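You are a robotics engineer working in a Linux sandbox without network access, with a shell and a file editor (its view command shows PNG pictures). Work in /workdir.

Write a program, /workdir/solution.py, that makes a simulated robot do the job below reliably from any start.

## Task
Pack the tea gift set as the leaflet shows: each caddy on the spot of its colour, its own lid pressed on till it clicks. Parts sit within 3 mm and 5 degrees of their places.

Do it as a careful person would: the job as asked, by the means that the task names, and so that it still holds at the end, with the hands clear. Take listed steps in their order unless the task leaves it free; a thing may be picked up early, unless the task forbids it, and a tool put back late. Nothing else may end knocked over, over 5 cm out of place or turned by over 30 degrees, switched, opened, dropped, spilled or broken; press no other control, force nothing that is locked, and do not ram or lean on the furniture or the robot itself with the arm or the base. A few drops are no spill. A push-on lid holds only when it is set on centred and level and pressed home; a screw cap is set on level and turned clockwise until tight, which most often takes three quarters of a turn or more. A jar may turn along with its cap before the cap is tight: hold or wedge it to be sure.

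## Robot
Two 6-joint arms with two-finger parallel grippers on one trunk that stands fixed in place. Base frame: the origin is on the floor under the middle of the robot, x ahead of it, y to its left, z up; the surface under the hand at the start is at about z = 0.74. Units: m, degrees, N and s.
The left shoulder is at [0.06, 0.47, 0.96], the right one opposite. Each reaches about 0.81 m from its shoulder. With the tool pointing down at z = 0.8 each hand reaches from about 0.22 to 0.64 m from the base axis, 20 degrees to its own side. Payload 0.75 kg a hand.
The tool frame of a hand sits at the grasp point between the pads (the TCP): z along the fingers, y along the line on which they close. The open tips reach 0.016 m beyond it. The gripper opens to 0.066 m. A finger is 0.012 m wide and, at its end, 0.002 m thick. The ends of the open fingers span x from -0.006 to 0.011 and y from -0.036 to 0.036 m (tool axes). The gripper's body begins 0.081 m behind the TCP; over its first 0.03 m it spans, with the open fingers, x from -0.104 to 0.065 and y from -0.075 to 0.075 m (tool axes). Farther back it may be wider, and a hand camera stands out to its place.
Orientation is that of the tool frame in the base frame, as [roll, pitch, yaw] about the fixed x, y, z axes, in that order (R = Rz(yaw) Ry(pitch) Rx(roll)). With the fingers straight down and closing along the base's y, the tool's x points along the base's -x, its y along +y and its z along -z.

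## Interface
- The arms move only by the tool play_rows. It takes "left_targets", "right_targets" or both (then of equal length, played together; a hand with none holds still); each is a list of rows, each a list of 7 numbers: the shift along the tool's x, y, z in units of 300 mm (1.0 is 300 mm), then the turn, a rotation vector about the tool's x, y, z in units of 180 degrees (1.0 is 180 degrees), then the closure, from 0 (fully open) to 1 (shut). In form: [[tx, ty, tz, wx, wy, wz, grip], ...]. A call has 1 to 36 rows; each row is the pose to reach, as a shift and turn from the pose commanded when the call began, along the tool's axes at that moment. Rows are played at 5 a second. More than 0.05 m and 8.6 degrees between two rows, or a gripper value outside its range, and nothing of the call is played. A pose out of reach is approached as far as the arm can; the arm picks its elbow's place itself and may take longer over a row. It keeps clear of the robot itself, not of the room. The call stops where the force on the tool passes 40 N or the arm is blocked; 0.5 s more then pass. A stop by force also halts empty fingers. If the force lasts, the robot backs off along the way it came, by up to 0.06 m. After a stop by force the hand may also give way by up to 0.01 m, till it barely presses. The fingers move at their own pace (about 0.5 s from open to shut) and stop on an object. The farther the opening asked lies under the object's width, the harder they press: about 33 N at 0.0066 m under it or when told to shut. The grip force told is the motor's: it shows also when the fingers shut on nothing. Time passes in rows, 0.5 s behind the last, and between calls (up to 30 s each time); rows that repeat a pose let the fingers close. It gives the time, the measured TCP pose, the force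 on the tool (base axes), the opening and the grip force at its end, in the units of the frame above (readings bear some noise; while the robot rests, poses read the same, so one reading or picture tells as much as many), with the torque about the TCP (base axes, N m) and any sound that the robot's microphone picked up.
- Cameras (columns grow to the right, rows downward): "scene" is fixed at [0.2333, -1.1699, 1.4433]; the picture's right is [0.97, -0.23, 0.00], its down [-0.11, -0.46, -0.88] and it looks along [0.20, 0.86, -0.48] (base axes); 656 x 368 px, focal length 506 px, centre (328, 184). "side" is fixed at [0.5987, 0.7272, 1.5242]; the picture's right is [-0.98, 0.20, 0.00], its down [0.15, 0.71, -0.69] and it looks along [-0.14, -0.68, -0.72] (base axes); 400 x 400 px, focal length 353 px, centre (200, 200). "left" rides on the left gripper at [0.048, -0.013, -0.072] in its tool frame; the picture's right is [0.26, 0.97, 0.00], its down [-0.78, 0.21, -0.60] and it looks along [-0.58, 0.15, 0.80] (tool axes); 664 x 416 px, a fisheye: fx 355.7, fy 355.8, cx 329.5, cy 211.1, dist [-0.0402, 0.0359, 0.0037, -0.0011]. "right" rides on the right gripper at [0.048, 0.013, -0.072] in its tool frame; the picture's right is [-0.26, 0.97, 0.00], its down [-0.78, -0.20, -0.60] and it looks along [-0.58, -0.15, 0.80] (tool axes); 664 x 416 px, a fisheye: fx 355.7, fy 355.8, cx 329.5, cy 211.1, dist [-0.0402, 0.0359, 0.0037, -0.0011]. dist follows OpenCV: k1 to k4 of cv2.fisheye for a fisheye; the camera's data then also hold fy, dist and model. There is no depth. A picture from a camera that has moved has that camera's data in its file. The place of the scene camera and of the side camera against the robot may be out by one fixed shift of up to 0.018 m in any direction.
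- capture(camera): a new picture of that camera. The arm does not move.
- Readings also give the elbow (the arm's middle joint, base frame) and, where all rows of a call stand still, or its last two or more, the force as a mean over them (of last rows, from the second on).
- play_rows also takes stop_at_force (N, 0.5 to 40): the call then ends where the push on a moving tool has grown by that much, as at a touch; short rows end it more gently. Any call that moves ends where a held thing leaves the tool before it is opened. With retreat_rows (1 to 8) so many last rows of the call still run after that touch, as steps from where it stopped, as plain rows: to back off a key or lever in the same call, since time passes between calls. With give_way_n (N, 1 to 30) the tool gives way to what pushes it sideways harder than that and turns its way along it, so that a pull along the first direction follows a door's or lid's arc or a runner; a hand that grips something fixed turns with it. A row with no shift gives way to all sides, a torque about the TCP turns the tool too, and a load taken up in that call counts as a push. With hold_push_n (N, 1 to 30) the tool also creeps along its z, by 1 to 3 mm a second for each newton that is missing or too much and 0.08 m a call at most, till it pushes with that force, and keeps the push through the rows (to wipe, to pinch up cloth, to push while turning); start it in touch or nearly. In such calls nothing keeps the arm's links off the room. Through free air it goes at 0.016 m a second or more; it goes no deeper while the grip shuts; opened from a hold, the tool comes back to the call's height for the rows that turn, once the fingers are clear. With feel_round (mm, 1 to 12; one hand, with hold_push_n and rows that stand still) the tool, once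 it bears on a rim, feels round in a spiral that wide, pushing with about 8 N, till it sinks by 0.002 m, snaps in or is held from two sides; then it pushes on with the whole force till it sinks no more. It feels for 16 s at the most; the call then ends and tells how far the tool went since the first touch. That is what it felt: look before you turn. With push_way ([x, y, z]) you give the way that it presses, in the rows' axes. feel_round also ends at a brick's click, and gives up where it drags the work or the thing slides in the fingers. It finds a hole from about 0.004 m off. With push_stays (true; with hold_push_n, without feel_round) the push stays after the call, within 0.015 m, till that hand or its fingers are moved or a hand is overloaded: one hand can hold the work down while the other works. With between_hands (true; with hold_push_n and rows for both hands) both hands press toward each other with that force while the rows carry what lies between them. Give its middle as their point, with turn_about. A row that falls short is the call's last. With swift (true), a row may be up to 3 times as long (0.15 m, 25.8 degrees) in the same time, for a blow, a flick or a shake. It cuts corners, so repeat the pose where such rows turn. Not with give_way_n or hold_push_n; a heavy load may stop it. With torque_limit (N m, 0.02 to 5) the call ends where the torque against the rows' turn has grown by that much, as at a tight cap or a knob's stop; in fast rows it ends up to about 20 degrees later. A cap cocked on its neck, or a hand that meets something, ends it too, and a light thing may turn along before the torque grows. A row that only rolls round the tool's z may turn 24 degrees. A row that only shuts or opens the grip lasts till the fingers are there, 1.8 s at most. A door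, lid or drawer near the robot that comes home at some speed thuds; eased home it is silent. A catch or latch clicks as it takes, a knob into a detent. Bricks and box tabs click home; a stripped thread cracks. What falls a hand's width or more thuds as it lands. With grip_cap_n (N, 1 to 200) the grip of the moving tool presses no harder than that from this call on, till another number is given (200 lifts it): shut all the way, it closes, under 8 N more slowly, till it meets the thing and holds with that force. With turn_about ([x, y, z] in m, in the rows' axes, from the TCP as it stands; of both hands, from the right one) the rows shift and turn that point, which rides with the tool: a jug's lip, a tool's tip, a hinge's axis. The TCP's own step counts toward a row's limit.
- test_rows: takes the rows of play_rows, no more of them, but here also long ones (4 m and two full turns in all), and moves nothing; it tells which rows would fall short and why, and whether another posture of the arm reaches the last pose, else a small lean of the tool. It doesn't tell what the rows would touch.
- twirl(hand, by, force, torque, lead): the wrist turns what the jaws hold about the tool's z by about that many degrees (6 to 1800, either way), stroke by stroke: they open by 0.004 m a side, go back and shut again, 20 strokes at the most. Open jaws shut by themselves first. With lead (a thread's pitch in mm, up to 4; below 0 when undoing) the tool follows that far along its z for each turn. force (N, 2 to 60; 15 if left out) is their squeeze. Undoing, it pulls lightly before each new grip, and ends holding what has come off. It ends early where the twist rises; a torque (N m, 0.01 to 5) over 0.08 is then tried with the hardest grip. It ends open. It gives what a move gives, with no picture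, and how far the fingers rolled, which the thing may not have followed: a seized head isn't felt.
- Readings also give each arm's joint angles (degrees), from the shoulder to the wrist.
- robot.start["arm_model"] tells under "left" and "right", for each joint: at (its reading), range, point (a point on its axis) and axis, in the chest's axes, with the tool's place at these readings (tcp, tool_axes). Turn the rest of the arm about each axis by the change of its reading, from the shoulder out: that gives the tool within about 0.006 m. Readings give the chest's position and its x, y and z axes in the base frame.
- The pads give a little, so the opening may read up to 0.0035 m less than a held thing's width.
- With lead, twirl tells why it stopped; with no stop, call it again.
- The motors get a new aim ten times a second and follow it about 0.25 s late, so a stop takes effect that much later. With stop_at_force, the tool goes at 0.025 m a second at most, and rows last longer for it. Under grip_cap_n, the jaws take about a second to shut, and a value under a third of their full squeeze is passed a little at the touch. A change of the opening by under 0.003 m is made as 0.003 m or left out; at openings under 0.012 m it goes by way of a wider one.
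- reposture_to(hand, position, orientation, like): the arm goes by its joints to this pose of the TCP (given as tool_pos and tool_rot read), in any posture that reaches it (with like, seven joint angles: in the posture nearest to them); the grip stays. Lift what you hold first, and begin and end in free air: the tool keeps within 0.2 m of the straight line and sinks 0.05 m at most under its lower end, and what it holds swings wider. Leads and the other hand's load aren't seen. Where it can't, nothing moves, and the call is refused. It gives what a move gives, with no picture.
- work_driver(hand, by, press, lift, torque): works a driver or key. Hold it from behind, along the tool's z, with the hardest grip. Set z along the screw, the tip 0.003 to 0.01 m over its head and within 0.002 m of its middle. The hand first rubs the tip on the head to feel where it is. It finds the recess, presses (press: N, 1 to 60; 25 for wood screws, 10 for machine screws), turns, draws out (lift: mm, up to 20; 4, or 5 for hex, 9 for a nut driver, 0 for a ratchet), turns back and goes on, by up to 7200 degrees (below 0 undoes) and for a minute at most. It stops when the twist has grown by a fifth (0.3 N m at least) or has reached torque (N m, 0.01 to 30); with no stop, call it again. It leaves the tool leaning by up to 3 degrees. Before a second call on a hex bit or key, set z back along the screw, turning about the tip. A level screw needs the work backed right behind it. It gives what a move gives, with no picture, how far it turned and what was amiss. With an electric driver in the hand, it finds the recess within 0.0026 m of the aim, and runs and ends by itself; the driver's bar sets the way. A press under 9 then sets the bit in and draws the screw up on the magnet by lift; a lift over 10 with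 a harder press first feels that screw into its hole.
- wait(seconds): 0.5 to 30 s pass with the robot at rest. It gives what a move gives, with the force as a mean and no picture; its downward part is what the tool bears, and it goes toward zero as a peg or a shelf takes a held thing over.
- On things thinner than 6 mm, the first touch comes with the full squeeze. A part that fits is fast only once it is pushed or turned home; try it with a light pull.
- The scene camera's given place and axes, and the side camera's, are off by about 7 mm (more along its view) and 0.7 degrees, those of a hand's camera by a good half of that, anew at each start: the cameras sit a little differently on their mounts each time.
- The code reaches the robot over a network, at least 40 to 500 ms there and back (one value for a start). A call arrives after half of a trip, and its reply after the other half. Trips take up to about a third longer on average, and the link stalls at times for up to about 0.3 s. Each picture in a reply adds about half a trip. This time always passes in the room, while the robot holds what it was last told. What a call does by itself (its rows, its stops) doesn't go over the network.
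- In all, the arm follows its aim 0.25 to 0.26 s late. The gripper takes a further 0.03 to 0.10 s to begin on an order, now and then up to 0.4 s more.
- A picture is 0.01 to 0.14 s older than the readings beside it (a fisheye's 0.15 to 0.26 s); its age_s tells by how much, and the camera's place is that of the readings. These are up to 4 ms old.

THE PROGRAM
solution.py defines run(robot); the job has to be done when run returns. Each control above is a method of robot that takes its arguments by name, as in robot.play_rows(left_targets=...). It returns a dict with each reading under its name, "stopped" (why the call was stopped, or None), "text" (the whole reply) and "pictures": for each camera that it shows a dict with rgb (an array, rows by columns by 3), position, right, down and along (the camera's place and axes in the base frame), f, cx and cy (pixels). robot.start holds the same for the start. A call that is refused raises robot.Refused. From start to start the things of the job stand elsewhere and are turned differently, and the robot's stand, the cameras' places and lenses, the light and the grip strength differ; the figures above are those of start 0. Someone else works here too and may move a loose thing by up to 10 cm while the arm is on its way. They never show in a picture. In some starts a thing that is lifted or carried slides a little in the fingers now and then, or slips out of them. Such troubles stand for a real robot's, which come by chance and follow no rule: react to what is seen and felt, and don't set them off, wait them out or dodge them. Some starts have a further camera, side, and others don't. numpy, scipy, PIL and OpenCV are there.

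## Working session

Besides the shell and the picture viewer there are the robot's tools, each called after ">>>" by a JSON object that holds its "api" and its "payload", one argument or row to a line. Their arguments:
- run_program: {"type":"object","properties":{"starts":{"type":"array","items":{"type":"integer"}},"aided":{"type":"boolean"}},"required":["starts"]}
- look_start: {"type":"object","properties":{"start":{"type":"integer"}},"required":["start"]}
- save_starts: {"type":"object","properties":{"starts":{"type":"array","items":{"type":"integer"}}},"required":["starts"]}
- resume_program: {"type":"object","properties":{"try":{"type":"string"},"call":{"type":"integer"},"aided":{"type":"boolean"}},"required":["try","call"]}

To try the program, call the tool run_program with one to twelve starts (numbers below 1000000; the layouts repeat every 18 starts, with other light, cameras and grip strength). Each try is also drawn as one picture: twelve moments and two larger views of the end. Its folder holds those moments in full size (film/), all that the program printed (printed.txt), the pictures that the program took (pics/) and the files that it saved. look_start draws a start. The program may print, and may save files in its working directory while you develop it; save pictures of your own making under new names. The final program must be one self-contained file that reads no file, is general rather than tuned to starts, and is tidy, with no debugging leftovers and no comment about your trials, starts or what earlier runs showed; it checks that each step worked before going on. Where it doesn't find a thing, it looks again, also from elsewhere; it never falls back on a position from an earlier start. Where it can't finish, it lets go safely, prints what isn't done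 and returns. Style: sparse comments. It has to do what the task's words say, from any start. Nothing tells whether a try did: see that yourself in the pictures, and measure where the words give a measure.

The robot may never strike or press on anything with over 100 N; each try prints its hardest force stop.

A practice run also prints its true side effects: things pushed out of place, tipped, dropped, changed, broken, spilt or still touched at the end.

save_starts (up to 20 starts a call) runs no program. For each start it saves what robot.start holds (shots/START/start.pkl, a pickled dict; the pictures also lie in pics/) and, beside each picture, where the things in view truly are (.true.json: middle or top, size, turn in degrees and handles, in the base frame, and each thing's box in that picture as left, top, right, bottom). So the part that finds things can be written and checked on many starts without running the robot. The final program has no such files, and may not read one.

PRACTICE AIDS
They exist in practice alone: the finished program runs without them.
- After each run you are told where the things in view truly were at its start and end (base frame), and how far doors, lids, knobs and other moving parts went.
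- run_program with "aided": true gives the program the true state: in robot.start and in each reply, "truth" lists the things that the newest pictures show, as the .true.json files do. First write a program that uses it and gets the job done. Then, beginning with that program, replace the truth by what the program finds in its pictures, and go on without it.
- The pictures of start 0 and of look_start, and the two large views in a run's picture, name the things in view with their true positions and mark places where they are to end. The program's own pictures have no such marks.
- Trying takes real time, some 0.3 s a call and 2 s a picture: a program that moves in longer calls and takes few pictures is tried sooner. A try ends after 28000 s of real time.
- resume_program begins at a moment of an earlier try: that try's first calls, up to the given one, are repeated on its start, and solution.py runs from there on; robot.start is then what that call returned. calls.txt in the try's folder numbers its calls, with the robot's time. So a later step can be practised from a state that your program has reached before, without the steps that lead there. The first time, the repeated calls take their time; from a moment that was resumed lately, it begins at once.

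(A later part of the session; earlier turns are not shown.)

```bash
cd /workdir; awk -F'[][ ]' '$2>=290 && $2<=402' runs/033_start5025/dev.txt | cut -c1-190 | grep -v "settle\|TEXT" | head -120
```

```text
[292 659s]  hold 40/44 moved [-0.1 -0.   0.2 -0.  -0.   0. ] w 46.6 
[293 663s]   press 12 [-0.9  0.6 -0.8  0.2  0.1  0. ] F [0.63, -0.69, 16.42] q [-39.  61.  48.  -9.  26.  18.]
[294 664s]   rest [ 0.  -0.4  0.2 -0.1 -0.1  0. ]
[295 666s]   jaws 65 -> 64.7 0.0 [-0.3  0.2 -0.5 -0.  -0.  -0.2]
[296 666s] ADJUST blue caddy 26/51 [ 1.2 -1.1 -0.1] 
[297 668s]   jaws 40 -> 46.6 32.6 [ 0.4 -0.2  0.4 -0.2 -0.1  0. ]
[311 687s]   jaws 65 -> 64.7 0.0 [-0.1  0.1 -0.   0.1  0.1 -0. ]
[314 690s]  released 31/43 off [-0.9  1.3 -0.1 -0.  -0.   0. ] 
[314 690s] SITS blue caddy [ 1.6 -0.1  0. ] 31/43 
[315 692s] PICK orange lid left lean 0 x 4 cost 2.1  open 64 tilt 0 relay [412.  83. 749.] at [471. 397. 756.] q [-11.  32. 104.   4.  45.   5.]
[317 698s]  watch 36/53 moved [-0.1 -0.  -0.  -0.  -0.  -0. ] 
[319 700s]  watch 53/61 moved [-0.1  0.1 -0.  -0.  -0.  -0. ] 
[321 704s]   jaws 40 -> 47.0 33.0 [-0.  -0.1 -0.3  0.1 -0.1  0. ]
[323 706s]  hold 48/49 moved [ 0.5 -0.1  0.1  0.1 -0.1 -0. ] w 47.0 
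[325 712s]  hold 54/55 moved [-0.3  0.   0.1 -0.1  0.2  0. ] w 46.6 
[327 714s]  hold 51/55 moved [-0.1  0.   0.1 -0.1 -0.1 -0. ] w 46.6 
[329 718s]   jaws 65 -> 64.7 0.0 [ 0.1  0.1  0.1 -0.  -0.  -0. ]
[331 720s]  released 41/55 off [ 0.6 -1.   0.  -0.  -0.   0. ] 
[331 720s] PICK orange lid right lean 35 x -3 cost 0.6  open 64 tilt 0 final at [413.  82. 756.] q [57. 55. 65.  4. 26. -6.]
[334 734s]  watch 55/55 moved [ 0.1 -0.6 -0.1 -0.   0.  -0. ] 
[336 736s]  watch 59/59 moved [-0.1  0.2 -0.1 -0.   0.  -0. ] 
[338 741s]   jaws 40 -> 46.8 32.2 [-0.2  0.5 -0.2  0.  -0.2 -0.2]
[340 742s]  hold 45/45 moved [-0.2 -0.1 -0.2  0.2  0.  -0.1] w 46.8 
[342 748s]  hold 39/43 moved [-0.  -0.   0.   0.1  0.1 -0. ] w 46.8 
[346 753s]  hold 38/44 moved [-0.1  0.   0.2 -0.  -0.1  0. ] w 46.8 
[347 756s]   press 12 [-0.4 -0.8 -0.7  0.1  0.5 -0.1] F [-3.43, -3.22, 14.92] q [38. 60. 43. -7. 43. 13.]
[348 758s]   rest [ 0.1  0.2  0.2 -0.  -0.   0.1]
[349 759s]   jaws 65 -> 64.9 0.0 [ 0.5  0.2  2.6  0.   0.  -0.1]
[352 762s]  released 50/51 off [-0.5 -0.2  0.2  0.  -0.  -0. ] 
[352 762s] SITS orange caddy [0.5 0.1 0. ] 50/51 
[352 762s] PICK green lid left lean 35 x -3 cost 0.6  open 64 tilt 0 final at [660. 260. 756.] q [-25.  52.  71.  34.  28. -47.]
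[355 775s]  watch 53/54 moved [ 0.1 -0.  -0.  -0.  -0.  -0. ] 
[357 777s]  watch 58/59 moved [ 0.  -0.  -0.1 -0.  -0.  -0. ] 
[360 782s]   jaws 40 -> 47.0 32.1 [ 0.4 -0.4  0.4 -0.2 -0.2  0.2]
[362 784s]  hold 43/43 moved [-0.9 -0.  -0.4  0.2 -0.2 -0.2] w 47.0 
[364 788s]  hold 43/43 moved [-0.   0.   0.1  0.1  0.  -0. ] w 47.0 
[370 796s]  hold 39/39 moved [-0.   0.   0.1  0.  -0.1  0. ] w 47.0 
[371 800s]   press 12 [-0.3  0.4 -0.5 -0.5  0.2  0.1] F [-1.75, 2.16, 15.36] q [-37.  56.  51.   9.  38.  -8.]
[372 801s]   rest [ 0.2 -0.3  0.2  0.1  0.1 -0.1]
[373 802s]   jaws 65 -> 65.1 0.1 [-0.  -0.   0.2 -0.   0.  -0. ]
[376 806s]  released 43/62 off [-0.4 -0.1  0.2 -0.  -0.   0. ] 
[376 806s] SITS green caddy [0.4 0.2 0. ] 43/62 
[376 806s] PICK black lid left lean 0 x 4 cost 1.8  open 64 tilt 1 relay [412.  83. 749.] at [372. 388. 756.] q [-16.  21. 125.   4.  35.   0.]
[378 812s]  watch 56/56 moved [ 0.6 -0.1  0.1 -0.2 -5.8  0. ] 
[380 815s]  watch 52/63 moved [ 1.4 -0.1 -1.3  0.9 14.5 -0. ] 
[380 815s] TROUBLE the black lid needs another grip
[381 817s]   jaws 66 -> 65.1 0.0 [ 0.1 -0.3  0.3 -0.1  0.1  0. ]
[383 824s]  vantage left tray True [487.  20. 898.]
[386 838s]  vantage right tray True [518. -52. 890.]
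[389 851s]  vantage left blue caddy True [570.  55. 868.]
[392 866s]  vantage right blue caddy True [585. -47. 872.]
[393 866s] NOT SEATED blue caddy [2.5 0.1 0. ] 40/51 
[393 866s] AUDIT [('long di', 0.5, '64/82'), ('short d', 0.6, '30/34'), ('short d', 0.7, '16/18'), ('short d', 0.7, '38/40'), ('green c', 0.3, '20/22'), ('blue ca', 2.5, '40/51'), ('orange '
[393 866s] TROUBLE there is no way to pack the blue caddy
[400 885s] FOUND [('blue cad', 623, 12, 0)] missing [] 10s
[401 901s]  vantage left tray True [498.  25. 908.]
```

```bash
cd /workdir; cat src/i_skills.py; cat src/f_world.py
```

```text
# ---------------------------------------------------------------- looking round

class Trouble(Exception):
    """A step that didn't work out and may be tried again."""


def must(condition, otherwise):
    if not condition:
        raise Trouble(otherwise)


WANTED = {COVER: 1, LONG: 1, SHORT: 3, **dict.fromkeys([*CADDIES.values(), *LIDS.values()], 1), CUP: 4}


def coverage(view, points, bodies=(), steep=0.8):
    """How well the view shows points past the fingers and other bodies, from 0 to 1."""
    distance, rays = np.linalg.norm(points - view.eye, axis=1), unit(points - view.eye)
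    clear = view.inside(view.project(points), 25) & (view.cast(rays, bodies)[0] > distance)
    return clear * np.minimum(0.33 / distance, 1) ** 2 * np.clip(-rays[:, 2] / steep, 0, 1) ** 2


class Scout(World):
    """Moves the hands through free air and finds the things with their cameras."""

    def __init__(self, robot):
        super().__init__(robot)
        self.parked, self.wanted, self.colours = set(), dict(WANTED), None
        self.first_views = {arm: self.view(arm, robot.start["pictures"][arm.side]) for arm in self.arms}

    @property
    def headroom(self):
        """A cover that has been dropped may have come to rest on other things."""
        return 0.07 * any(cover.lost for cover in self.all("cover"))

    @property
    def unseen(self):
        """The space in which the cover, the tallest thing, may be while its place isn't known."""
        return [Thing(UNSEEN, pose(self.headroom * UP))] * (COVER in self.missing())

    def look(self, arm):
        view, tray = self.learn(self.view(arm)), self.tray
        if self.colours and tray.expected > 60 and tray.share < 0.6 and norm(tray.centre - view.eye) < 0.35:
            self.follow_tray(view)
        return view

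    def follow_tray(self, view):
        """Seeks the tray round where it was; what is packed in it goes along."""
        tray, load = self.tray, [thing for thing in self.things if thing.packed]
        view.weigh()
        near = tray.T @ level_poses(lattice((-0.12, -0.12), (0.121, 0.121), 0.01), range(-30, 31, 5), 0)
        starts = [tray.T, sharpen([view], TRAY, near[agreement([view], tray.shape, near, 3).argmax()])]
        T = self.better_fit(view, tray, starts, lambda _: spread(8, 8, 0.01, 0.001, 0.001, 3), 0.6, load)
        if T is not None:
            move, distance = T @ inv(tray.T), norm(gap(T, tray.T)[:3])
            for thing in (tray, *load):
                thing.T = move @ thing.T
            self.jolt(2)
            self.learn(view)
            must(distance < 8 * MM, "the tray has moved")

    def obstacles(self, arm):
        other = arm.mate
        return Obstacles(self.standing() + self.unseen + other.body() + [other.held] * bool(other.held))

    def travel(self, arm, T):
        self.park(arm.mate)
        self.go(arm, T)

    def go(self, arm, T):
        arm.sync()
        path = way_to(arm, T, self.obstacles(arm))
        must(path, f"the {arm.side} hand has no free way")
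        self.parked.discard(arm)
        must(arm.follow(path, hold=3), f"the {arm.side} arm was stopped on its way")

    def park(self, arm):
        if arm not in self.parked:
            self.go(arm, pose(arm.shoulder + [0.25, 0, 0.05], tool(0, 0)))
            self.parked.add(arm)

    def reach(self, arm, T):
        """Goes to a viewpoint, if there is a way."""
        if T is None or not way_to(arm, T, Obstacles(self.standing() + self.unseen)):
            return False
        arm.grip = arm.grip if arm.held else 0.0
        self.travel(arm, T)
        return True

    def vantage(self, eye, thing):
        """Brings a hand's camera to where it sees the thing well, a flat one from the side; tells whether it could."""
        other = eye.mate
        if not other.held:
            self.park(other)
        obstacles, skin = self.obstacles(eye), hand_skin(OPEN)[0]
        points = apply(thing.world, RANDOM.permutation(thing.shape.skin(0.03))[:60])
        screens = other.body() + [near for near in self.standing(thing) if norm(near.centre - thing.centre) < 0.12]

        def worth(T):
            view = self.first_views[eye].moved(T)
            toward = unit(thing.centre - view.eye)
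            facing = -toward[2] if thing.kind.round or thing.kind is TRAY else abs(toward @ thing.world[:3, 1])
            seen = coverage(view, points + 3 * MM * UP, screens, 0.3).mean() * 0.27 / norm(thing.centre - view.eye)
            return seen * (0.3 + facing) - 0.1 * awkwardness(eye.joints(T))

        low, high = (0.22 if other.held else 0.17, -60, -10, -20), (0.36, 60, 45, 20)
        hands = [viewpoint(eye, thing.centre, *RANDOM.uniform(low, high), 0.1) for _ in range(90)]
        hands = [T for T in hands if T is not None and obstacles.slack(T, skin, np.full(len(skin), 0.025)) > 0
                 and eye.sign * (T[1, 3] - other.hand.T[1, 3]) > 0.1]
        for T in sorted(hands, key=worth, reverse=True)[:5]:
            if worth(T) > 0.05 and way_to(eye, T, obstacles):
                eye.grip = 0.0
                self.go(eye, T)
                return True
        return False

    def visit(self, arm, place, *how):
        return self.reach(arm, viewpoint(arm, np.array([*place[:2], MAT_Z]), *how))

    def find_tray(self, arm):
        for place in ((0.55, -0.03), (0.55, -0.2), (0.55, 0.15), (0.42, -0.03)):
            if not self.visit(arm, place, 0.36, 10 * arm.sign):
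                continue
            view = self.view(arm)
            view.weigh()
            found = sightings(self, TRAY, [view], 1, (0.35, -0.4), (0.8, 0.35))
            if not found or self.tray and np.any(np.abs(gap(found[0], self.tray.T)) > np.repeat([0.07, 15 * DEG], 3)):
                continue
            flat = pose([*found[0][:2, 3], MAT_Z], rot_z(heading(found[0][:, 0])))
            if self.tray is None:
                self.tray = self.add(TRAY, flat, spread(40, 40, 0.01, 0.001, 0.001, 5))
                self.mat = self.add(MAT, flat @ pose([-0.055, 0, 0]), spread(4, 4, 0.01, 0.001, 0.001, 0.5), self.tray)
                self.surroundings += [Thing(kind, pose(), self.mat) for kind in (TABLE, LEAFLET)]
            self.anchor(view, self.tray, found[0])
            self.learn(view)
            if self.tray.matched > 0.6 * self.tray.expected:
                return view
        raise Trouble("the tray is not to be seen")

    def calibrate(self, arm):
        """Learns the arm's errors from views of the tray in very different postures."""
        self.fit_camera(self.first_views[arm])
        views = [self.find_tray(arm)]
        for aside, distance, turn, lean, roll in ((0, 0.27, -35, -5, 0), (0, 0.24, 35, 10, 0),
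                                                  (0.03, 0.2, 0, 30, 20), (0.05, 0.17, -10, 0, -20)):
            if self.visit(arm, self.tray.centre + [0, arm.sign * aside, 0], distance, arm.sign * turn, lean, roll):
                views.append(self.look(arm))
        return views

    def sweep(self, arm, places, views=(), distance=0.31):
        """Takes further views till each place has been seen well about twice."""
        points = spatial(places, MAT_Z + 0.02)
        seen = sum((coverage(view, points) for view in views), np.zeros(len(points)))
        hands = [viewpoint(arm, target, distance, *RANDOM.uniform((-45, -25, -25), (45, 15, 25)), 0.14 + self.headroom)
                 for target in RANDOM.choice(points, 150)]
        hands = [T for T in hands if T is not None and awkwardness(arm.joints(T)) < 2]
        gains = np.array([coverage(self.first_views[arm].moved(T), points) for T in hands]).reshape(-1, len(points))
        chosen, taken_now = [], []
        while len(gains) and len(chosen) < 9:
            worth = (np.sqrt(np.minimum(seen + gains, 1.8)) - np.sqrt(np.minimum(seen, 1.8))).sum(1)
            best = worth.argmax()
            if worth[best] < min(4, 0.05 * len(points)):
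                break
            chosen.append((hands[best], arm.joints(hands[best])))
            seen += gains[best]
            gains[[norm(T[:3, 3] - hands[best][:3, 3]) < 0.07 for T in hands]] = 0
        while chosen:
            T, _ = chosen.pop(np.argmin([np.abs(q - arm.q).max() for _, q in chosen]))
            if self.reach(arm, T):
                taken_now.append(self.look(arm))
        return taken_now

    def area(self, arm):
        """The arm's half of the mat and of the table round it."""
        ys = sorted([-0.02 * arm.sign, 0.54 * arm.sign])
        return apply(self.mat.T, spatial(lattice((-0.2, ys[0]), (0.27, ys[1]), 0.03)))[:, :2]

    def spot_colours(self, views):
        """The colours of the tray's spots, from its left end on."""
        spots = apply(self.tray.T, [[ROW * MM, (1.5 - k) * PITCH * MM, FLOOR * MM] for k in range(4)])
        off = np.zeros((4, 4))
        for view in views:
            pixels = view.project(spots)
            seen = view.inside(pixels) & (view.cast(view.rays(pixels), [self.tray])[1] == MATERIAL["spot"])
            misfits = misfit(tones(view.sample(pixels))[:, None], [MATERIAL[colour] for colour in COLOURS])
            off += seen[:, None] * np.minimum(misfits, 30)
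        return [COLOURS[k] for k in min(itertools.permutations(range(4)), key=lambda order: off[range(4), order].sum())]

    def missing(self):
        counts = {kind: count - sum(thing.kind is kind and not thing.lost for thing in self.things)
                  for kind, count in self.wanted.items()}
        return {kind: count for kind, count in counts.items() if count > 0}

    def discover(self, views, low=ROOM[0], high=ROOM[1], tumbled=True):
        """Searches the views for all that is missing within a rectangle."""
        low = np.maximum(low, [self.mat.T[0, 3] + TABLE.shape.low[0], ROOM[0, 1]])
        for view in views:
            view.frame.parent.T = view.arm.true(view.q)
            view.weigh([thing for thing in self.standing() if view.shows(thing)])
        missing = self.missing()
        for kind, count in missing.items():
            for T in sightings(self, kind, views, count, low, np.maximum(high, low + 0.1), tumbled):
                lost = [thing for thing in self.things if thing.kind is kind and thing.lost]
                thing = min(lost, key=lambda other: norm(other.T[:3, 3] - T[:3, 3]), default=None)
                cov = rest_spread(self, kind, T, 4)
                thing = thing or self.add(kind, T, cov)
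                thing.T, thing.lost, thing.packed, thing.doubts = T, False, False, 0
                self.reset(thing, cov)
                if lacks_holder(self, kind, T):
                    self.add(HOLDERS[kind], T, cov)
                for view in views:
                    view.mask(thing)
        if self.missing() != missing:
            for view in views:
                self.learn(view)

    def survey(self):
        views = []
        for arm in self.arms:
            views += self.calibrate(arm)
            views += self.sweep(arm, self.area(arm), views)
        self.discover(views, tumbled=False)
        self.colours = self.spot_colours(views)
        self.tray.shape = tray_shape(self.colours)
        self.search()

    def search(self):
        """Looks for whatever is missing: first round where it last was, then everywhere."""
        for thing in self.things:
            if thing.lost:
                last = thing.centre[:2]
                arm = min(self.arms, key=lambda arm: norm(arm.shoulder[:2] - last))
                near = lattice(last - 0.12, last + 0.121, 0.03)
                near = near[np.linalg.norm(near - last, axis=1) < 0.125]
                self.discover(self.sweep(arm, near, (), 0.26 + self.headroom), last - 0.17, last + 0.17)
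        for arm in 2 * self.arms:
            if self.missing():
                self.discover(self.sweep(arm, self.area(arm)))


# ---------------------------------------------------------------- what is known about the room

ARM_PRIOR = np.diag(np.square([*np.multiply([0.7, 0.5, 0.5, 2.5, 2.5, 2.5], DEG), 9 * MM, 4 * MM, 3 * MM,
                               *[0.25 * DEG] * 3, *[1.0 * MM] * 3, *[0.5 * DEG] * 3]))
ARM_DRIFT = np.diag(np.square([*np.multiply([0.02, 0.02, 0.03, 0.06, 0.06, 0.06], DEG), *[0.12 * MM] * 3, *[0] * 9]))


class Thing(Frame):
    def __init__(self, kind, T, parent=None):
        super().__init__(T, parent, kind.shape)
        self.kind, self.origin = kind, T
        self.packed = self.lost = self.fallen = False
        self.expected = self.matched = self.doubts = 0

    @property
    def centre(self):
        return apply(self.world, self.shape.middle)

    @property
    def share(self):
        """How much of its outline the last picture bore out."""
        return self.matched / (self.expected + 5)

    def correct(self, step):
        self.T = nudged(self.T, step)


def camera_pose(picture):
    u, _, v = np.linalg.svd(np.column_stack([picture["right"], picture["down"], picture["along"]]))
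    return pose(picture["position"], u @ v)


class World:
    """The things and the arms' calibrations, under one covariance that every picture narrows."""

    def __init__(self, robot):
        self.robot, self.things, self.slots, self.cov = robot, [], {}, np.zeros((0, 0))
        self.tray = self.mat = None
        self.surroundings = [Thing(PLATFORM, pose())]
        self.arms = [Arm(robot, "left"), Arm(robot, "right")]
        for arm, mate in zip(self.arms, self.arms[::-1]):
            arm.mate = mate
            self.reset(arm, ARM_PRIOR)

    def reset(self, owner, cov):
        if owner not in self.slots:
            self.slots[owner] = slice(len(self.cov), len(self.cov) + len(cov))
            self.cov = np.pad(self.cov, (0, len(cov)))
        slot = self.slots[owner]
        self.cov[slot], self.cov[:, slot] = 0, 0
        self.cov[slot, slot] = cov

    def loosen(self, owner, cov):
        self.cov[self.slots[owner], self.slots[owner]] += cov

    def jolt(self, across):
        """The tray may have been pushed by so many millimetres, and what is packed in it by a little more."""
        G = np.zeros((len(self.cov), 6))
        for thing in self.things:
            if thing is self.tray or thing.packed:
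                G[self.slots[thing]] = carrying(thing.T[:3, 3] - self.tray.T[:3, 3])
                self.loosen(thing, thing.kind.round * spread(0.4, 0.4, 0, 0, 0, 0))
        self.cov += G @ spread(across, across, 0, 0, 0, across / 3) @ G.T

    def add(self, kind, T, cov, beside=None):
        """A new thing; one placed beside another shares that one's doubt."""
        thing = Thing(kind, T)
        self.things.append(thing)
        self.reset(thing, 0 * cov)
        if beside:
            self.cov[self.slots[thing]] = self.cov[self.slots[beside]]
            self.cov[:, self.slots[thing]] = self.cov[:, self.slots[beside]]
        self.loosen(thing, cov)
        return thing

    def all(self, family):
        return [thing for thing in self.things if thing.kind.family == family]

    def standing(self, *but):
        """Everything that is known to be somewhere and isn't in a hand."""
        held = [arm.held for arm in self.arms]
        return [thing for thing in self.surroundings + self.things if not (thing.lost or thing in held or thing in but)]

    def scene(self, view):
        bodies = [thing for thing in self.surroundings + self.things if not thing.lost] + view.arm.mate.body()
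        return [body for body in bodies if view.shows(body)]

    def view(self, arm, picture=None):
        """A picture from the hand, with the hand where its calibration puts it."""
        picture = picture or self.robot.capture(camera=arm.side)["pictures"][arm.side]
        arm.refine(camera_pose(picture) @ inv(arm.mount))
        view = View(picture, Frame(arm.camera, arm.hand), arm.fingers(), arm.gain)
        view.arm, view.q = arm, arm.q
        self.balance(view)
        return view

    def balance(self, view):
        """Scales the picture's colours till the large surfaces show their usual ones."""
        if self.mat:
            pixels = view.grid(14).reshape(-1, 2)
            material = view.cast(view.rays(pixels), self.scene(view))[1]
            plain = np.isin(material, [MATERIAL[name] for name in ("mat", "cream", "table")])
            plain &= misfit(tones(view.sample(pixels)), material) < 25
        else:
            # Wherever the mat lies, it takes up most of the table before the robot.
            pixels = view.project(spatial(lattice((0.33, -0.4), (0.66, 0.35), 0.012), MAT_Z))
            material = np.full(len(pixels), MATERIAL["mat"])
            plain = view.inside(pixels) & (view.cast(view.rays(pixels), [])[2] < 0)
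            plain &= np.all(np.abs(tones(view.sample(pixels)) - TONE[material]) < [0.8, 0.25, 0.32], 1)
        if plain.sum() > 25:
            ratios = USUAL[material[plain]] / np.maximum(view.sample(pixels[plain]), 1)
            view.gain = view.arm.gain = view.gain * np.median(ratios, 0)

    def fit_camera(self, view):
        """Places the camera on the hand by the outline of the fingers."""
        fits = []
        for shift in [(0, 0, 0), *itertools.product((-4 * MM, 4 * MM), repeat=3)]:
            view.frame.T = shifted(view.arm.mount, shift)
            edges, _ = fit([view], [], dict.fromkeys(view.fingers, 40), [view.frame], spread(4, 4, 4, 0.35, 0.35, 0.35))
            fits.append((sum(edge.matched(1) for edge in edges) - norm(shift), view.frame.T))
        view.frame.T = view.arm.camera = max(fits, key=lambda f: f[0])[1]

    def absorb(self, H, before, after, change):
        """Spreads what was learnt about the quantities H over everything that is tied to them."""
        gain = self.cov @ H.T @ np.linalg.inv(before)
        cov = self.cov - gain @ (before - after) @ gain.T
        self.cov = (cov + cov.T) / 2
        for owner, slot in self.slots.items():
            owner.correct(gain[slot] @ change)

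    def anchor(self, view, thing, seen):
        """Takes in that the view shows the thing roughly at a given pose."""
        hand, H = view.frame.parent, np.zeros((6, len(self.cov)))
        H[:, self.slots[view.arm]] = -carrying(seen[:3, 3] - hand.T[:3, 3]) @ view.arm.sensitivity(view.q)
        H[:, self.slots[thing]] = np.eye(6)
        self.absorb(H, H @ self.cov @ H.T + spread(4, 4, 4, 1, 1, 1), 0, gap(seen, thing.T))
        hand.T = view.arm.true(view.q)

    def level(self, thing, z):
        """Takes in that the thing stands flat at a height."""
        H = np.zeros((3, len(self.cov)))
        H[:, self.slots[thing]] = np.eye(6)[2:5]
        change = np.array([z - thing.T[2, 3], *rotvec(swing(thing.T[:3, 2], UP))[:2]])
        self.absorb(H, H @ self.cov @ H.T + spread(0, 0, 0.2, 0.2, 0.2, 0)[2:5, 2:5], 0, change)

    def learn(self, view):
        """Fits the hand and everything known to the view; things that don't match it are left out."""
        arm, hand = view.arm, view.frame.parent
        hand.T = arm.true(view.q)
        scene = self.scene(view)
        self.loosen(arm, ARM_DRIFT)
        for thing in self.things:
            thing.expected = thing.matched = 0
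        # A divider is edge-on to the camera of the hand that holds it.
        things = [thing for thing in scene if thing in self.slots and not (thing is arm.held and thing.kind in HOLDERS)]
        while things:
            free = [hand, *things]
            start = [frame.T for frame in free]
            H = np.zeros((6 * len(free), len(self.cov)))
            H[:6, self.slots[arm]] = arm.sensitivity(view.q)
            for k, thing in enumerate(things, 1):
                H[6 * k:6 * k + 6, self.slots[thing]] = np.eye(6)
            before = H @ self.cov @ H.T
            before[:6, :6] += spread(0.15, 0.15, 0.15, 0.03, 0.03, 0.03) + 0.002 * np.diag(np.diag(before)[:6])
            reaches = {thing: self.doubt(view, thing, before, k) for k, thing in enumerate(things, 1)}
            edges, after = fit([view], scene, reaches, free, before)
            for edge in edges:
                edge.body.expected, edge.body.matched = edge.expected, edge.matched()
            change = np.concatenate([gap(frame.T, T) for frame, T in zip(free, start)])
            for frame, T in zip(free, start):
                frame.T = T
            good = [thing for thing in things if thing.matched >= 0.3 * thing.expected or not thing.matched]
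            if len(good) == len(things):
                self.absorb(H, before, after, change)
                break
            things = good
        hand.T = arm.true(view.q)
        return view

    @staticmethod
    def doubt(view, thing, cov, k):
        """How many pixels off the thing's edges may be."""
        centre, G = thing.centre, np.zeros((6, len(cov)))
        G[:, 6 * k:6 * k + 6] = np.eye(6)
        if thing is not view.arm.held:
            G[:, :6] = -carrying(centre - view.frame.parent.T[:3, 3])
        variance, size = np.diag(G @ cov @ G.T), min(thing.shape.radius, 0.15)
        error = math.sqrt(variance[:3].sum() + variance[3:].sum() * size ** 2 / 2)
        return float(np.clip(2 * error * view.focal[0] / max(norm(centre - view.eye) - size / 2, 0.09), 4, 40))

    def better_fit(self, view, thing, starts, leeway, share, riders=()):
        """A pose near one of the starts that fits the view much better than the thing's own does, or None."""
        best, least = None, 1.2 * thing.matched + 5
        others = [body for body in self.scene(view) if body is not thing and body not in riders]
        for T in starts:
            trial = Frame(T, thing.parent, thing.shape)
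            scene = [trial, *(Frame(inv(thing.T) @ rider.T, trial, rider.shape) for rider in riders), *others]
            edges = fit([view], scene, {trial: 25}, [trial], leeway(T))[0][0]
            if edges.matched() > max(least, share * edges.expected):
                best, least = trial.T, edges.matched()
        return best
```

```bash
cd /workdir; cat src/d_models.py; cat ws.py; cat src/e_arm.py
```

```text
# ---------------------------------------------------------------- the parts of the set

PITCH = 66
FLOOR = 8
ROW = 33


class Kind:
    """What a thing is: its family and colour, its shape in its own frame and its weight in newtons."""

    def __init__(self, family, shape, weight=0.0, colour=""):
        self.family, self.shape, self.weight, self.colour = family, shape, weight, colour
        self.name = f"{colour} {family}".strip()
        self.round = family in ("caddy", "lid", "cup")
        self.height = shape.high[2]


def finger_shape(sign):
    shape = Shape().prism([(-1.2, 0, 16.75), (8.8, 0, 16.75), (8.8, sign * 1.65, 16.75), (-1.2, sign * 1.65, 16.75)],
                          [(-15.8, sign * 4, -25), (17.3, sign * 4, -25), (17.3, sign * 19.5, -25),
                           (-15.8, sign * 19.5, -25)], "finger")
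    near = [(-16.8, 3.5, -24), (17.8, 3.5, -24), (17.8, 20, -24), (-16.8, 20, -24)]
    far = [(-24, 3.5, -75), (31, 3.5, -75), (31, 25, -75), (-24, 25, -75)]
    shape.prism(np.multiply(near, [1, sign, 1]), np.multiply(far, [1, sign, 1]), "hidden", edges=False)
    knuckle = [(20, -39), (26, -44), (30.5, -51), (31.5, -57), (28, -64), (20, -64)]
    return shape.prism([(x, sign * 3.5, z) for x, z in knuckle], [(x, sign * 25, z) for x, z in knuckle],
                       "hidden", edges=False).done(2)


def palm_shape():
    shape = Shape().box((-30, 30), (-75, 75), (-115, -78), "hidden").box((-32, 32), (-32, 32), (-230, -115), "hidden")
    camera = [(56, -66), (68, -82), (52, -94), (40, -78)]
    shape.prism([(x, -26, z) for x, z in camera], [(x, 26, z) for x, z in camera], "hidden")
    return shape.box((-104, -45), (-26, 26), (-160, -105), "hidden").done(12)


def tray_shape(colours):
    shape = Shape().box((-75.8, 75.8), (-141.9, 141.9), (0, 7.9), "red")
    shape.box((-66.2, 66.2), (-132.2, 132.2), (7.9, FLOOR), "cream")
    profile = [(66.2, 132.2, 7.9), (70.2, 136.3, 7.9), (70.2, 136.3, 36.6), (67.6, 133.7, 39.6), (66.2, 132.2, 39.6)]
    for s in (-1, 1):
        shape.prism([(s * x, -y, z) for x, y, z in profile], [(s * x, y, z) for x, y, z in profile], "gold")
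        shape.prism([(-x, s * y, z) for x, y, z in profile], [(x, s * y, z) for x, y, z in profile], "gold")
        shape.box((-5.5, 5.5), (s * 127.7, s * 132.2), (FLOOR, 39.6), "hidden", edges=False)
        for y in (-PITCH, 0, PITCH):
            shape.box((s * 61.7, s * 66.2), (y - 5.5, y + 5.5), (FLOOR, 39.6), "hidden", edges=False)
    for k, colour in enumerate(colours):
        shape.cone((FLOOR, FLOOR + 0.05), (22.5, 22.5), colour, at=(ROW, (1.5 - k) * PITCH), rims=(1,))
    return shape.done(6)


def divider_shape(length, notches, from_top):
    def plate(outline):
        shape.prism([(x, -1.5, z) for x, z in outline], [(x, 1.5, z) for x, z in outline], "red")

    shape, cuts = Shape(), [-length / 2, *(n + d for n in notches for d in (-2, 2)), length / 2]
    for a, b in zip(cuts[::2], cuts[1::2]):
        sides = []
        for x, inward in ((a, 1), (b, -1)):
            if x in (cuts[0], cuts[-1]):
                side = [(2.2, 0), (0, 3), (0, 31.7)]
            else:
                side = [(0, 0), (0, 26), (1.8, 31.7)] if from_top else [(1.8, 0), (0, 5.7), (0, 31.7)]
            sides += [(x + inward * back, z) for back, z in side[::inward]]
        plate(sides)
    for n in notches:
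        low, high = (0, 15) if from_top else (16.5, 31.7)
        plate([(n - 2, low), (n + 2, low), (n + 2, high), (n - 2, high)])
    return shape.done(2)


def holder_shape(length):
    xs = (-length / 2, length / 2)
    return Shape().box(xs, (2.7, 10), (0, 12), "holder").box(xs, (-10, -2.7), (0, 12), "holder").done(5)


def caddy_shape(colour, closed):
    shape = Shape().cone((0, 7), (23.8, 23.8), colour, rims=(0,)).cone((7, 38), (23.8, 23.8), colour + " side", rims=())
    if closed:
        return shape.cone((38, 60.5), (23.8, 23.8), colour, rims=(1,)).cone((60.5, 61.4), (23.8, 23.2), colour).done(3)
    shape.cone((38, 47.5), (23.8, 23.8), colour, rims=(1,)).cone((47.5, 55), (22, 22), "tin", rims=(0,))
    return shape.cone((55, 57.2), (22, 20.3), "tin", top="mouth", rims=(1,)).done(3)


def lid_shape(colour):
    return Shape().cone((0, 13), (23.8, 23.8), colour).cone((13, 13.9), (23.8, 23.2), colour, rims=(1,)).done(3)


def cup_shape():
    shape = Shape().cone((0, 3), (15.9, 16.5), "china").cone((3, 13.1), (16.5, 23.1), "china", rims=(1,))
    shape.cone((13.1, 37.4), (23.1, 24.4), "china", rims=(1,)).cone((37.4, 40.5), (24.4, 24.6), "stripe", rims=(1,))
    shape.cone((40.5, 46.8), (24.6, 25), "china", top="rim", rims=(1,))
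    return shape.cone((46.8, 46.85), (22, 22), "bowl", rims=(1,)).done(3)


def cover_shape():
    shape = Shape().box((-140.1, 140.1), (-74.1, 74.1), (0, 69), "red")
    for s in (-1, 1):
        shape.box((-127.3, 127.3), (s * 12, s * 61.2), (69, 69.05), "any")
    turn = (np.arange(8) + 0.5) * np.pi / 4
    u, v = 6.2 * np.cos(turn), 6.2 * np.sin(turn)
    rings = [np.column_stack([x + u * math.cos(tilt * DEG), v, z + u * math.sin(tilt * DEG)])
             for x, z, tilt in ((44.3, 69, 0), (44.3, 85.5, 0), (40, 96, 45), (29.5, 100.3, 90))]
    rings += [ring * [-1, 1, 1] for ring in rings[::-1]]
    for near, far in zip(rings, rings[1:]):
        shape.prism(near, far, "gold")
    return shape.done(6)


FINGERS = {sign: finger_shape(sign) for sign in (-1, 1)}
PALM = palm_shape()
FOREARM = Shape().cone((-50, 340), (50, 50), "hidden").done(12)
TABLE = Kind("table", Shape().box((-205, 500), (-580, 1200), (-39, -9), "table", edges=False).done(12))
LEAFLET = Kind("leaflet", Shape().prism([(205, -330, -9), (480, -330, -9), (480, -330, 450), (350, -330, 450)],
                                        [(205, 170, -9), (480, 170, -9), (480, 170, 450), (350, 170, 450)],
                                        "any", edges=False).done(12))
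PLATFORM = Kind("platform", Shape().box((-200, 175), (-700, 700), (500, 840), "any", edges=False).done(12))
UNSEEN = Kind("unseen", Shape().box((250, 900), (-800, 800), (700, 860), "any", edges=False).done(12))
MAT = Kind("mat", Shape().box((-180, 180), (-450, 450), (-9, 0), "table", "mat").done(12))
TRAY = Kind("tray", tray_shape(["spot"] * 4))
LONG = Kind("long divider", divider_shape(263, (-PITCH, 0, PITCH), True), 0.2)
SHORT = Kind("short divider", divider_shape(130.6, (0,), False), 0.1)
HOLDERS = {LONG: Kind("holder", holder_shape(160)), SHORT: Kind("holder", holder_shape(80))}
CADDIES = {colour: Kind("caddy", caddy_shape(colour, False), 0.6, colour) for colour in COLOURS}
CLOSED = {colour: Kind("caddy", caddy_shape(colour, True), 0.7, colour) for colour in COLOURS}
LIDS = {colour: Kind("lid", lid_shape(colour), 0.1, colour) for colour in COLOURS}
CUP = Kind("cup", cup_shape(), 0.5)
COVER = Kind("cover", cover_shape(), 1.5)
"""A world rebuilt from a run's snapshot."""
from snaps import *
import time
def world_at(run,call):
    S=[s for s in pickle.load(open(run+'/snaps.pkl','rb')) if s['now']<=call][-1]
    w=World(Fake(pickle.load(open(run+'/calls.pkl','rb'))[0])); c=spread(1,1,1,1,1,1); w.surroundings=[]
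    for k,T,e,m,held,packed,lost in S['things']:
        kind=eval(k)
        if kind in (PLATFORM,TABLE,LEAFLET): w.surroundings.append(Thing(kind,T)); continue
        t=w.add(kind,T,c); t.packed,t.lost=packed,lost
        if kind is TRAY: w.tray=t
        if kind is MAT: w.mat=t
    return w
def show(h):
    return h and f"{h.arm.side} lean {180-tilt_of(h.grip.T):.0f} cost {h.cost:.1f} open {h.opening*1e3:.0f} final {h.final} onward {len(h.onward)} target {(h.target[:3,3]*1e3).round()} tilt {tilt_of(h.target):.0f}"


# ---------------------------------------------------------------- arms

LINKS = np.array([(0, 0, 0), (0.06, 0, 0.3), (0, 0, 0.3), (0, 0, 0), (0, 0, 0), (0, 0, 0.1997)])
AXES = (2, 1, 1, 2, 1, 2)
LIMITS = np.array([(-120, 120), (-60, 67), (20, 160), (-150, 150), (10, 120), (-166, 166)]) * DEG
SPAN = 0.598
STIFFNESS = np.array([45.0, 265.0, 300.0, 15.0, 100.0, 15.0])
LAG = np.array([[0.12, 2.2, 0.92, 0.2, 0.25, 0.18], [-0.12, 0.33, 0.08, -0.2, -0.25, -0.18]]) * DEG
JITTER = np.array([0.05, 0.16, 0.1, 0.08, 0.12, 0.08]) * DEG
COMMAND_NOISE = np.array([0.6 * MM] * 3 + [0.1 * DEG] * 3)
RANDOM = np.random.default_rng(1)
OPEN = 0.066
PAD = np.array([4.3, 0, 12]) * MM


def chain(q):
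    """Joint axes, points on them and the tool's pose, seen from the shoulder."""
    R, p, axes, points = np.eye(3), np.zeros(3), [], []
    for value, axis, link in zip(q, AXES, LINKS):
        axes.append(R[:, axis])
        points.append(p)
        R = R @ rot(value * np.eye(3)[axis])
        p = p + R @ link
    return np.array(axes), np.array(points), pose(p, R)


def jacobian(q, offset=(0, 0, 0)):
    axes, points, T = chain(q)
    return np.vstack([np.cross(axes, T[:3, 3] + offset - points).T, axes.T])


def scatter(q):
    """The covariance of where the joints come to rest for one and the same command."""
    back = np.linalg.pinv(jacobian(q), 1e-3) * COMMAND_NOISE
    return back @ back.T + np.diag(JITTER ** 2)


def solve(T):
    """Elbow-up joint angles for a tool pose seen from the shoulder, and the wrist's distance."""
    wrist = T[:3, 3] - LINKS[5, 2] * T[:3, 2]
    upper, fore, crank = norm(LINKS[1]), LINKS[2, 2], math.atan2(LINKS[1, 0], LINKS[1, 2])
    span, yaw = norm(wrist), math.atan2(wrist[1], wrist[0])
    bend = math.acos(max(-1.0, min(1.0, (span ** 2 - upper ** 2 - fore ** 2) / (2 * upper * fore))))
    pitch = math.atan2(norm(wrist[:2]), wrist[2]) - math.atan2(fore * math.sin(bend), upper + fore * math.cos(bend))
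    M = (rot([0, 0, yaw]) @ rot([0, pitch + bend, 0])).T @ T[:3, :3]
    return np.array([yaw, pitch - crank, bend + crank, math.atan2(M[1, 2], M[0, 2]),
                     math.acos(max(-1.0, min(1.0, M[2, 2]))), math.atan2(M[2, 1], -M[2, 0])]), span


def tool(azimuth, lean, roll=0.0):
    """Fingers pointing down, then leaned toward the azimuth; the camera is on the lower side."""
    return rot_z(azimuth) @ rot_y(-lean) @ np.diag([-1.0, 1.0, -1.0]) @ rot_z(roll)


def closure(opening):
    return float(np.clip((OPEN - opening) / OPEN, 0, 1))


def eased(count):
    u = np.arange(1, count + 1) / count
    return u - 0.6 * np.sin(2 * np.pi * u) / (2 * np.pi)


class Arm:
    """One arm: its calibration, its hand, and motion that makes up for joint friction and sag."""

    def __init__(self, robot, side):
        self.robot, self.side, self.mate = robot, side, None
        self.sign = sign = 1 if side == "left" else -1
        self.shoulder = np.array([0.06, 0.47 * sign, 0.96])
        right, along = unit([0.256 * sign, 0.9667, 0.0004]), unit([-0.5766, 0.1528 * sign, 0.8026])
        down = unit(np.cross(along, right))
        self.mount = pose([0.0482, -0.0128 * sign, -0.0716], np.column_stack([np.cross(down, along), down, along]))
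        self.camera = self.mount.copy()
        self.offsets, self.base, self.flange = np.zeros(6), pose(self.shoulder), pose()
        self.lag = LAG.copy()
        self.held, self.grip, self.gain, self.sounds = None, 0.0, np.array([1.25, 1.2, 1.2]), ""
        self.low, self.span, self.bias = False, OPEN, np.zeros(3)
        self.read(robot.start)
        self.lose_track()

    def lose_track(self):
        """Guesses the commanded pose from the readings."""
        self.command, self.synced = chain(self.q - self.trail(self.q))[2], False

    def read(self, reply):
        R = Rotation.from_euler("xyz", reply[self.side + "_tool_rot"], degrees=True).as_matrix()
        self.reply, self.width = reply, reply[self.side + "_width"]
        self.place(pose(reply[self.side + "_tool_pos"] + self.bias, R))

    def refine(self, reading):
        """Takes the finer reading that comes with a picture."""
        self.bias += 0.15 * np.clip(reading[:3, 3] - self.shoulder - chain(self.q)[2][:3, 3], -MM, MM)
        self.place(reading)

    def place(self, reading):
        self.q = solve(shifted(reading, -self.shoulder))[0]
        self.hand = Frame(self.true(self.q))
        if self.held:
            self.held.parent = self.hand

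    def fingers(self):
        return [Frame(pose([0, sign * self.width / 2, 0]), self.hand, FINGERS[sign]) for sign in (-1, 1)]

    def body(self):
        elbow, wrist = apply(self.base, chain(self.q)[1][2:4])
        forearm = Frame(pose(elbow, swing(UP, wrist - elbow)), None, FOREARM)
        return [*self.fingers(), Frame(pose(), self.hand, PALM), forearm]

    def holds(self):
        """Whether the fingers still stand on what they gripped."""
        return self.width > self.span - min(0.6 * self.span, 6 * MM) and self.reply[self.side + "_finger_force"] > 3

    def clicked(self):
        return "snap" in self.sounds or "click" in self.sounds

    def true(self, q):
        return self.base @ chain(q + self.offsets)[2] @ self.flange

    def wrist(self, T):
        """Where the wrist is from the shoulder when the hand is at T."""
        return T[:3, 3] - LINKS[5, 2] * T[:3, 2] - self.base[:3, 3]

    def joints(self, T, margin=0.0):
        """Readings at which the hand truly is at T, or None where it can't be."""
        q, span = solve(inv(self.base) @ T @ inv(self.flange))
        q = q - self.offsets
        if span > SPAN - margin or np.any(q < LIMITS[:, 0]) or np.any(q > LIMITS[:, 1]):
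            return None
        return q

    def sensitivity(self, q):
        """How the true hand pose changes with the joint offsets, the base and the flange."""
        T = self.true(q)
        return np.hstack([np.kron(np.eye(2), self.base[:3, :3]) @ jacobian(q + self.offsets),
                          carrying(T[:3, 3] - self.base[:3, 3]), np.kron(np.eye(2), T[:3, :3])])

    def correct(self, step):
        self.offsets = self.offsets + step[:6]
        self.base, self.flange = nudged(self.base, step[6:12]), nudged(self.flange, step[12:])

    def sync(self):
        """Makes the commanded pose known again."""
        if self.synced:
            return
        T = chain(self.q - self.trail(self.q))[2]
        turn = Rotation.from_matrix(T[:3, :3]).as_euler("xyz", degrees=True)
        with contextlib.suppress(self.robot.Refused):
            self.read(self.robot.reposture_to(hand=self.side, position=(T[:3, 3] + self.shoulder).tolist(),
                                              orientation=turn.tolist()))
            self.command, self.synced = T, True

    def play(self, aims):
        """Commands a sequence of joint angles; tells whether all of it was played."""
        poses, last = [], solve(self.command)[0]
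        for aim in aims:
            step = gap(chain(aim)[2], chain(last)[2])
            count = math.ceil(max(norm(step[:3]) / 0.04, norm(step[3:]) / (7 * DEG), 0.5))
            poses += [chain(last + (aim - last) * (k + 1) / count)[2] for k in range(count)]
            last = aim
        for first in range(0, len(poses), 36):
            batch = poses[first:first + 36]
            steps = [inv(self.command) @ T for T in batch]
            rows = [[*map(float, S[:3, 3] / 0.3), *map(float, rotvec(S[:3, :3]) / np.pi), self.grip] for S in steps]
            try:
                self.read(self.robot.play_rows(**{self.side + "_targets": rows}))
            except self.robot.Refused:
                return False
            self.command = batch[-1]
            self.sounds += str(self.reply.get("heard", ""))
            if self.reply["stopped"]:
                # A stop resets the commanded poses of both arms.
                for arm in (self, self.mate):
                    arm.read(self.reply)
                    arm.lose_track()
                return False
        return True

    def yielding(self, q, force, point):
        """How far the joints give when the tool presses with a force at a point of its frame."""
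        return jacobian(q, chain(q)[2][:3, :3] @ point)[:3].T @ force / STIFFNESS

    def trail(self, q, way=np.zeros(6)):
        """How far the joints stay off their command after moving the given way."""
        lag = self.lag.mean(0) + way * (self.lag[1] - self.lag[0]) / 2
        lag[1] *= max(0.5, norm(chain(q)[1][3, :2]) / 0.52)
        if self.held:
            lag += self.yielding(q, -self.held.kind.weight * UP, self.held.T[:3, 3])
        return lag

    def relearn(self, aim, way):
        """Refines the friction of the joints that have just moved through free air."""
        moved = np.flatnonzero(way)
        miss, doubt = (self.q - aim - self.trail(self.q, way))[moved], np.diag(JITTER[moved] ** 2) / 2
        step = doubt @ np.linalg.solve(scatter(self.q)[np.ix_(moved, moved)] + doubt, np.clip(miss, -DEG, DEG))
        self.lag[:, moved] += step * (0.7 + 0.3 * np.outer([-1, 1], way[moved]))
        self.lag = np.clip(self.lag, LAG - 0.8 * DEG, LAG + 0.8 * DEG)

    def follow(self, path, free=True, hold=2):
        """Leads the joints along a path, each commanded ahead by its friction."""
        at, way, aims = self.q.copy(), np.zeros(6), []
        for q in path:
            moves = np.abs(q - at) > 0.05 * DEG
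            way, at = np.where(moves, np.sign(q - at), way), np.where(moves, q, at)
            aims.append(q - self.trail(q, way))
        done = self.play(aims + aims[-1:] * hold)
        if done and free:
            self.relearn(aims[-1], way)
        return done

    def line(self, start, end, step):
        """Joint angles along the straight way between two poses, or None where it leaves the reach."""
        way = gap(end, start)
        count = math.ceil(max(norm(way[:3]) / step, norm(way[3:]) / (5 * DEG), 0.5))
        path = [self.joints(nudged(start, way * u), -0.004) for u in eased(count)]
        return None if any(q is None for q in path) else path

    def move(self, T, step=0.02, **options):
        path = self.line(self.true(self.q), T, step)
        return path is not None and self.follow(path, **options)

    def marks(self):
        """The points of the hand's frame that have to be exact: the fingertips, or the foot of what they hold."""
        if not self.held:
            return PAD[None]
        ends = [0] if self.held.kind.round else [-1, 1]
        return apply(self.held.T, np.outer(ends, [self.held.shape.high[0], 0, 0]))

    def miss(self, T):
        """How far the marks are from where they would be at T: across and up."""
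        off = apply(self.hand.T, self.marks()) - apply(T, self.marks())
        return np.linalg.norm(off[:, :2], axis=1).max(), off[:, 2].mean()

    def nudge(self, T, upward):
        """One short row, aimed so that friction most likely leaves the marks at T; upward weighs their height."""
        start, goal = self.q, self.joints(T, -0.004)
        if goal is None:
            return False
        weights = np.vstack([*(jacobian(goal, T[:3, :3] @ mark)[:3] * [[1], [1], [upward]] for mark in self.marks()),
                             0.04 * jacobian(goal)[3:]]) / MM
        noise = RANDOM.multivariate_normal(np.zeros(6), scatter(goal), 64)
        low, high = self.trail(goal, np.ones(6)), self.trail(goal, -np.ones(6))
        aim = goal - self.trail(goal, np.clip((goal - start) / (0.3 * DEG), -1, 1))
        width = np.abs(high - low) / 3 + 0.1 * DEG
        for _ in range(6):
            aims = aim + width * RANDOM.normal(size=(100, 6))
            pulls = aims[:, None] + np.vstack([noise, -noise])
            errors = np.square((np.clip(start, pulls + low, pulls + high) - goal) @ weights.T).sum(2)
            best = aims[np.argsort((errors / (errors + 1.5)).mean(1))[:14]]
            aim, width = best.mean(0), 1.2 * best.std(0)
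        done = self.play([aim] * 3)
        if done:
            self.relearn(aim, np.sign(self.q - start) * (np.abs(self.q - start) > 0.2 * DEG))
        return done

    def settle(self, T, across, up):
        """Goes straight to T and corrects what is left over, till the marks are within so much across and up."""
        for _ in range(12):
            miss, turn = self.miss(T), norm(gap(self.hand.T, T)[3:]) / DEG
            if miss[0] < across and abs(miss[1]) < up and turn < 1.5:
                return True
            if not (self.nudge(T, min(1, across / up)) if norm(miss) < 8 * MM else self.move(T, 0.012)):
                return False
        self.synced = False
        return True

    def press(self, T, force, point):
        """Goes straight to T and bears down there with a force, at a point of the tool's frame."""
        path = self.line(self.true(self.q), T, 0.005)
        if path is None:
            return False
        give, rows = self.yielding(path[-1], -force * UP, point), math.ceil(force / 3)
        return self.follow(path + [path[-1] + give * (k + 1) / rows for k in range(rows)], free=False, hold=3)

    def rest(self):
        """Takes the load off the tool where it stands."""
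        return self.follow([self.q], free=False)

    def jaws(self, opening):
        self.grip = closure(opening)
        return self.play([self.q - self.trail(self.q)] * 3)
```

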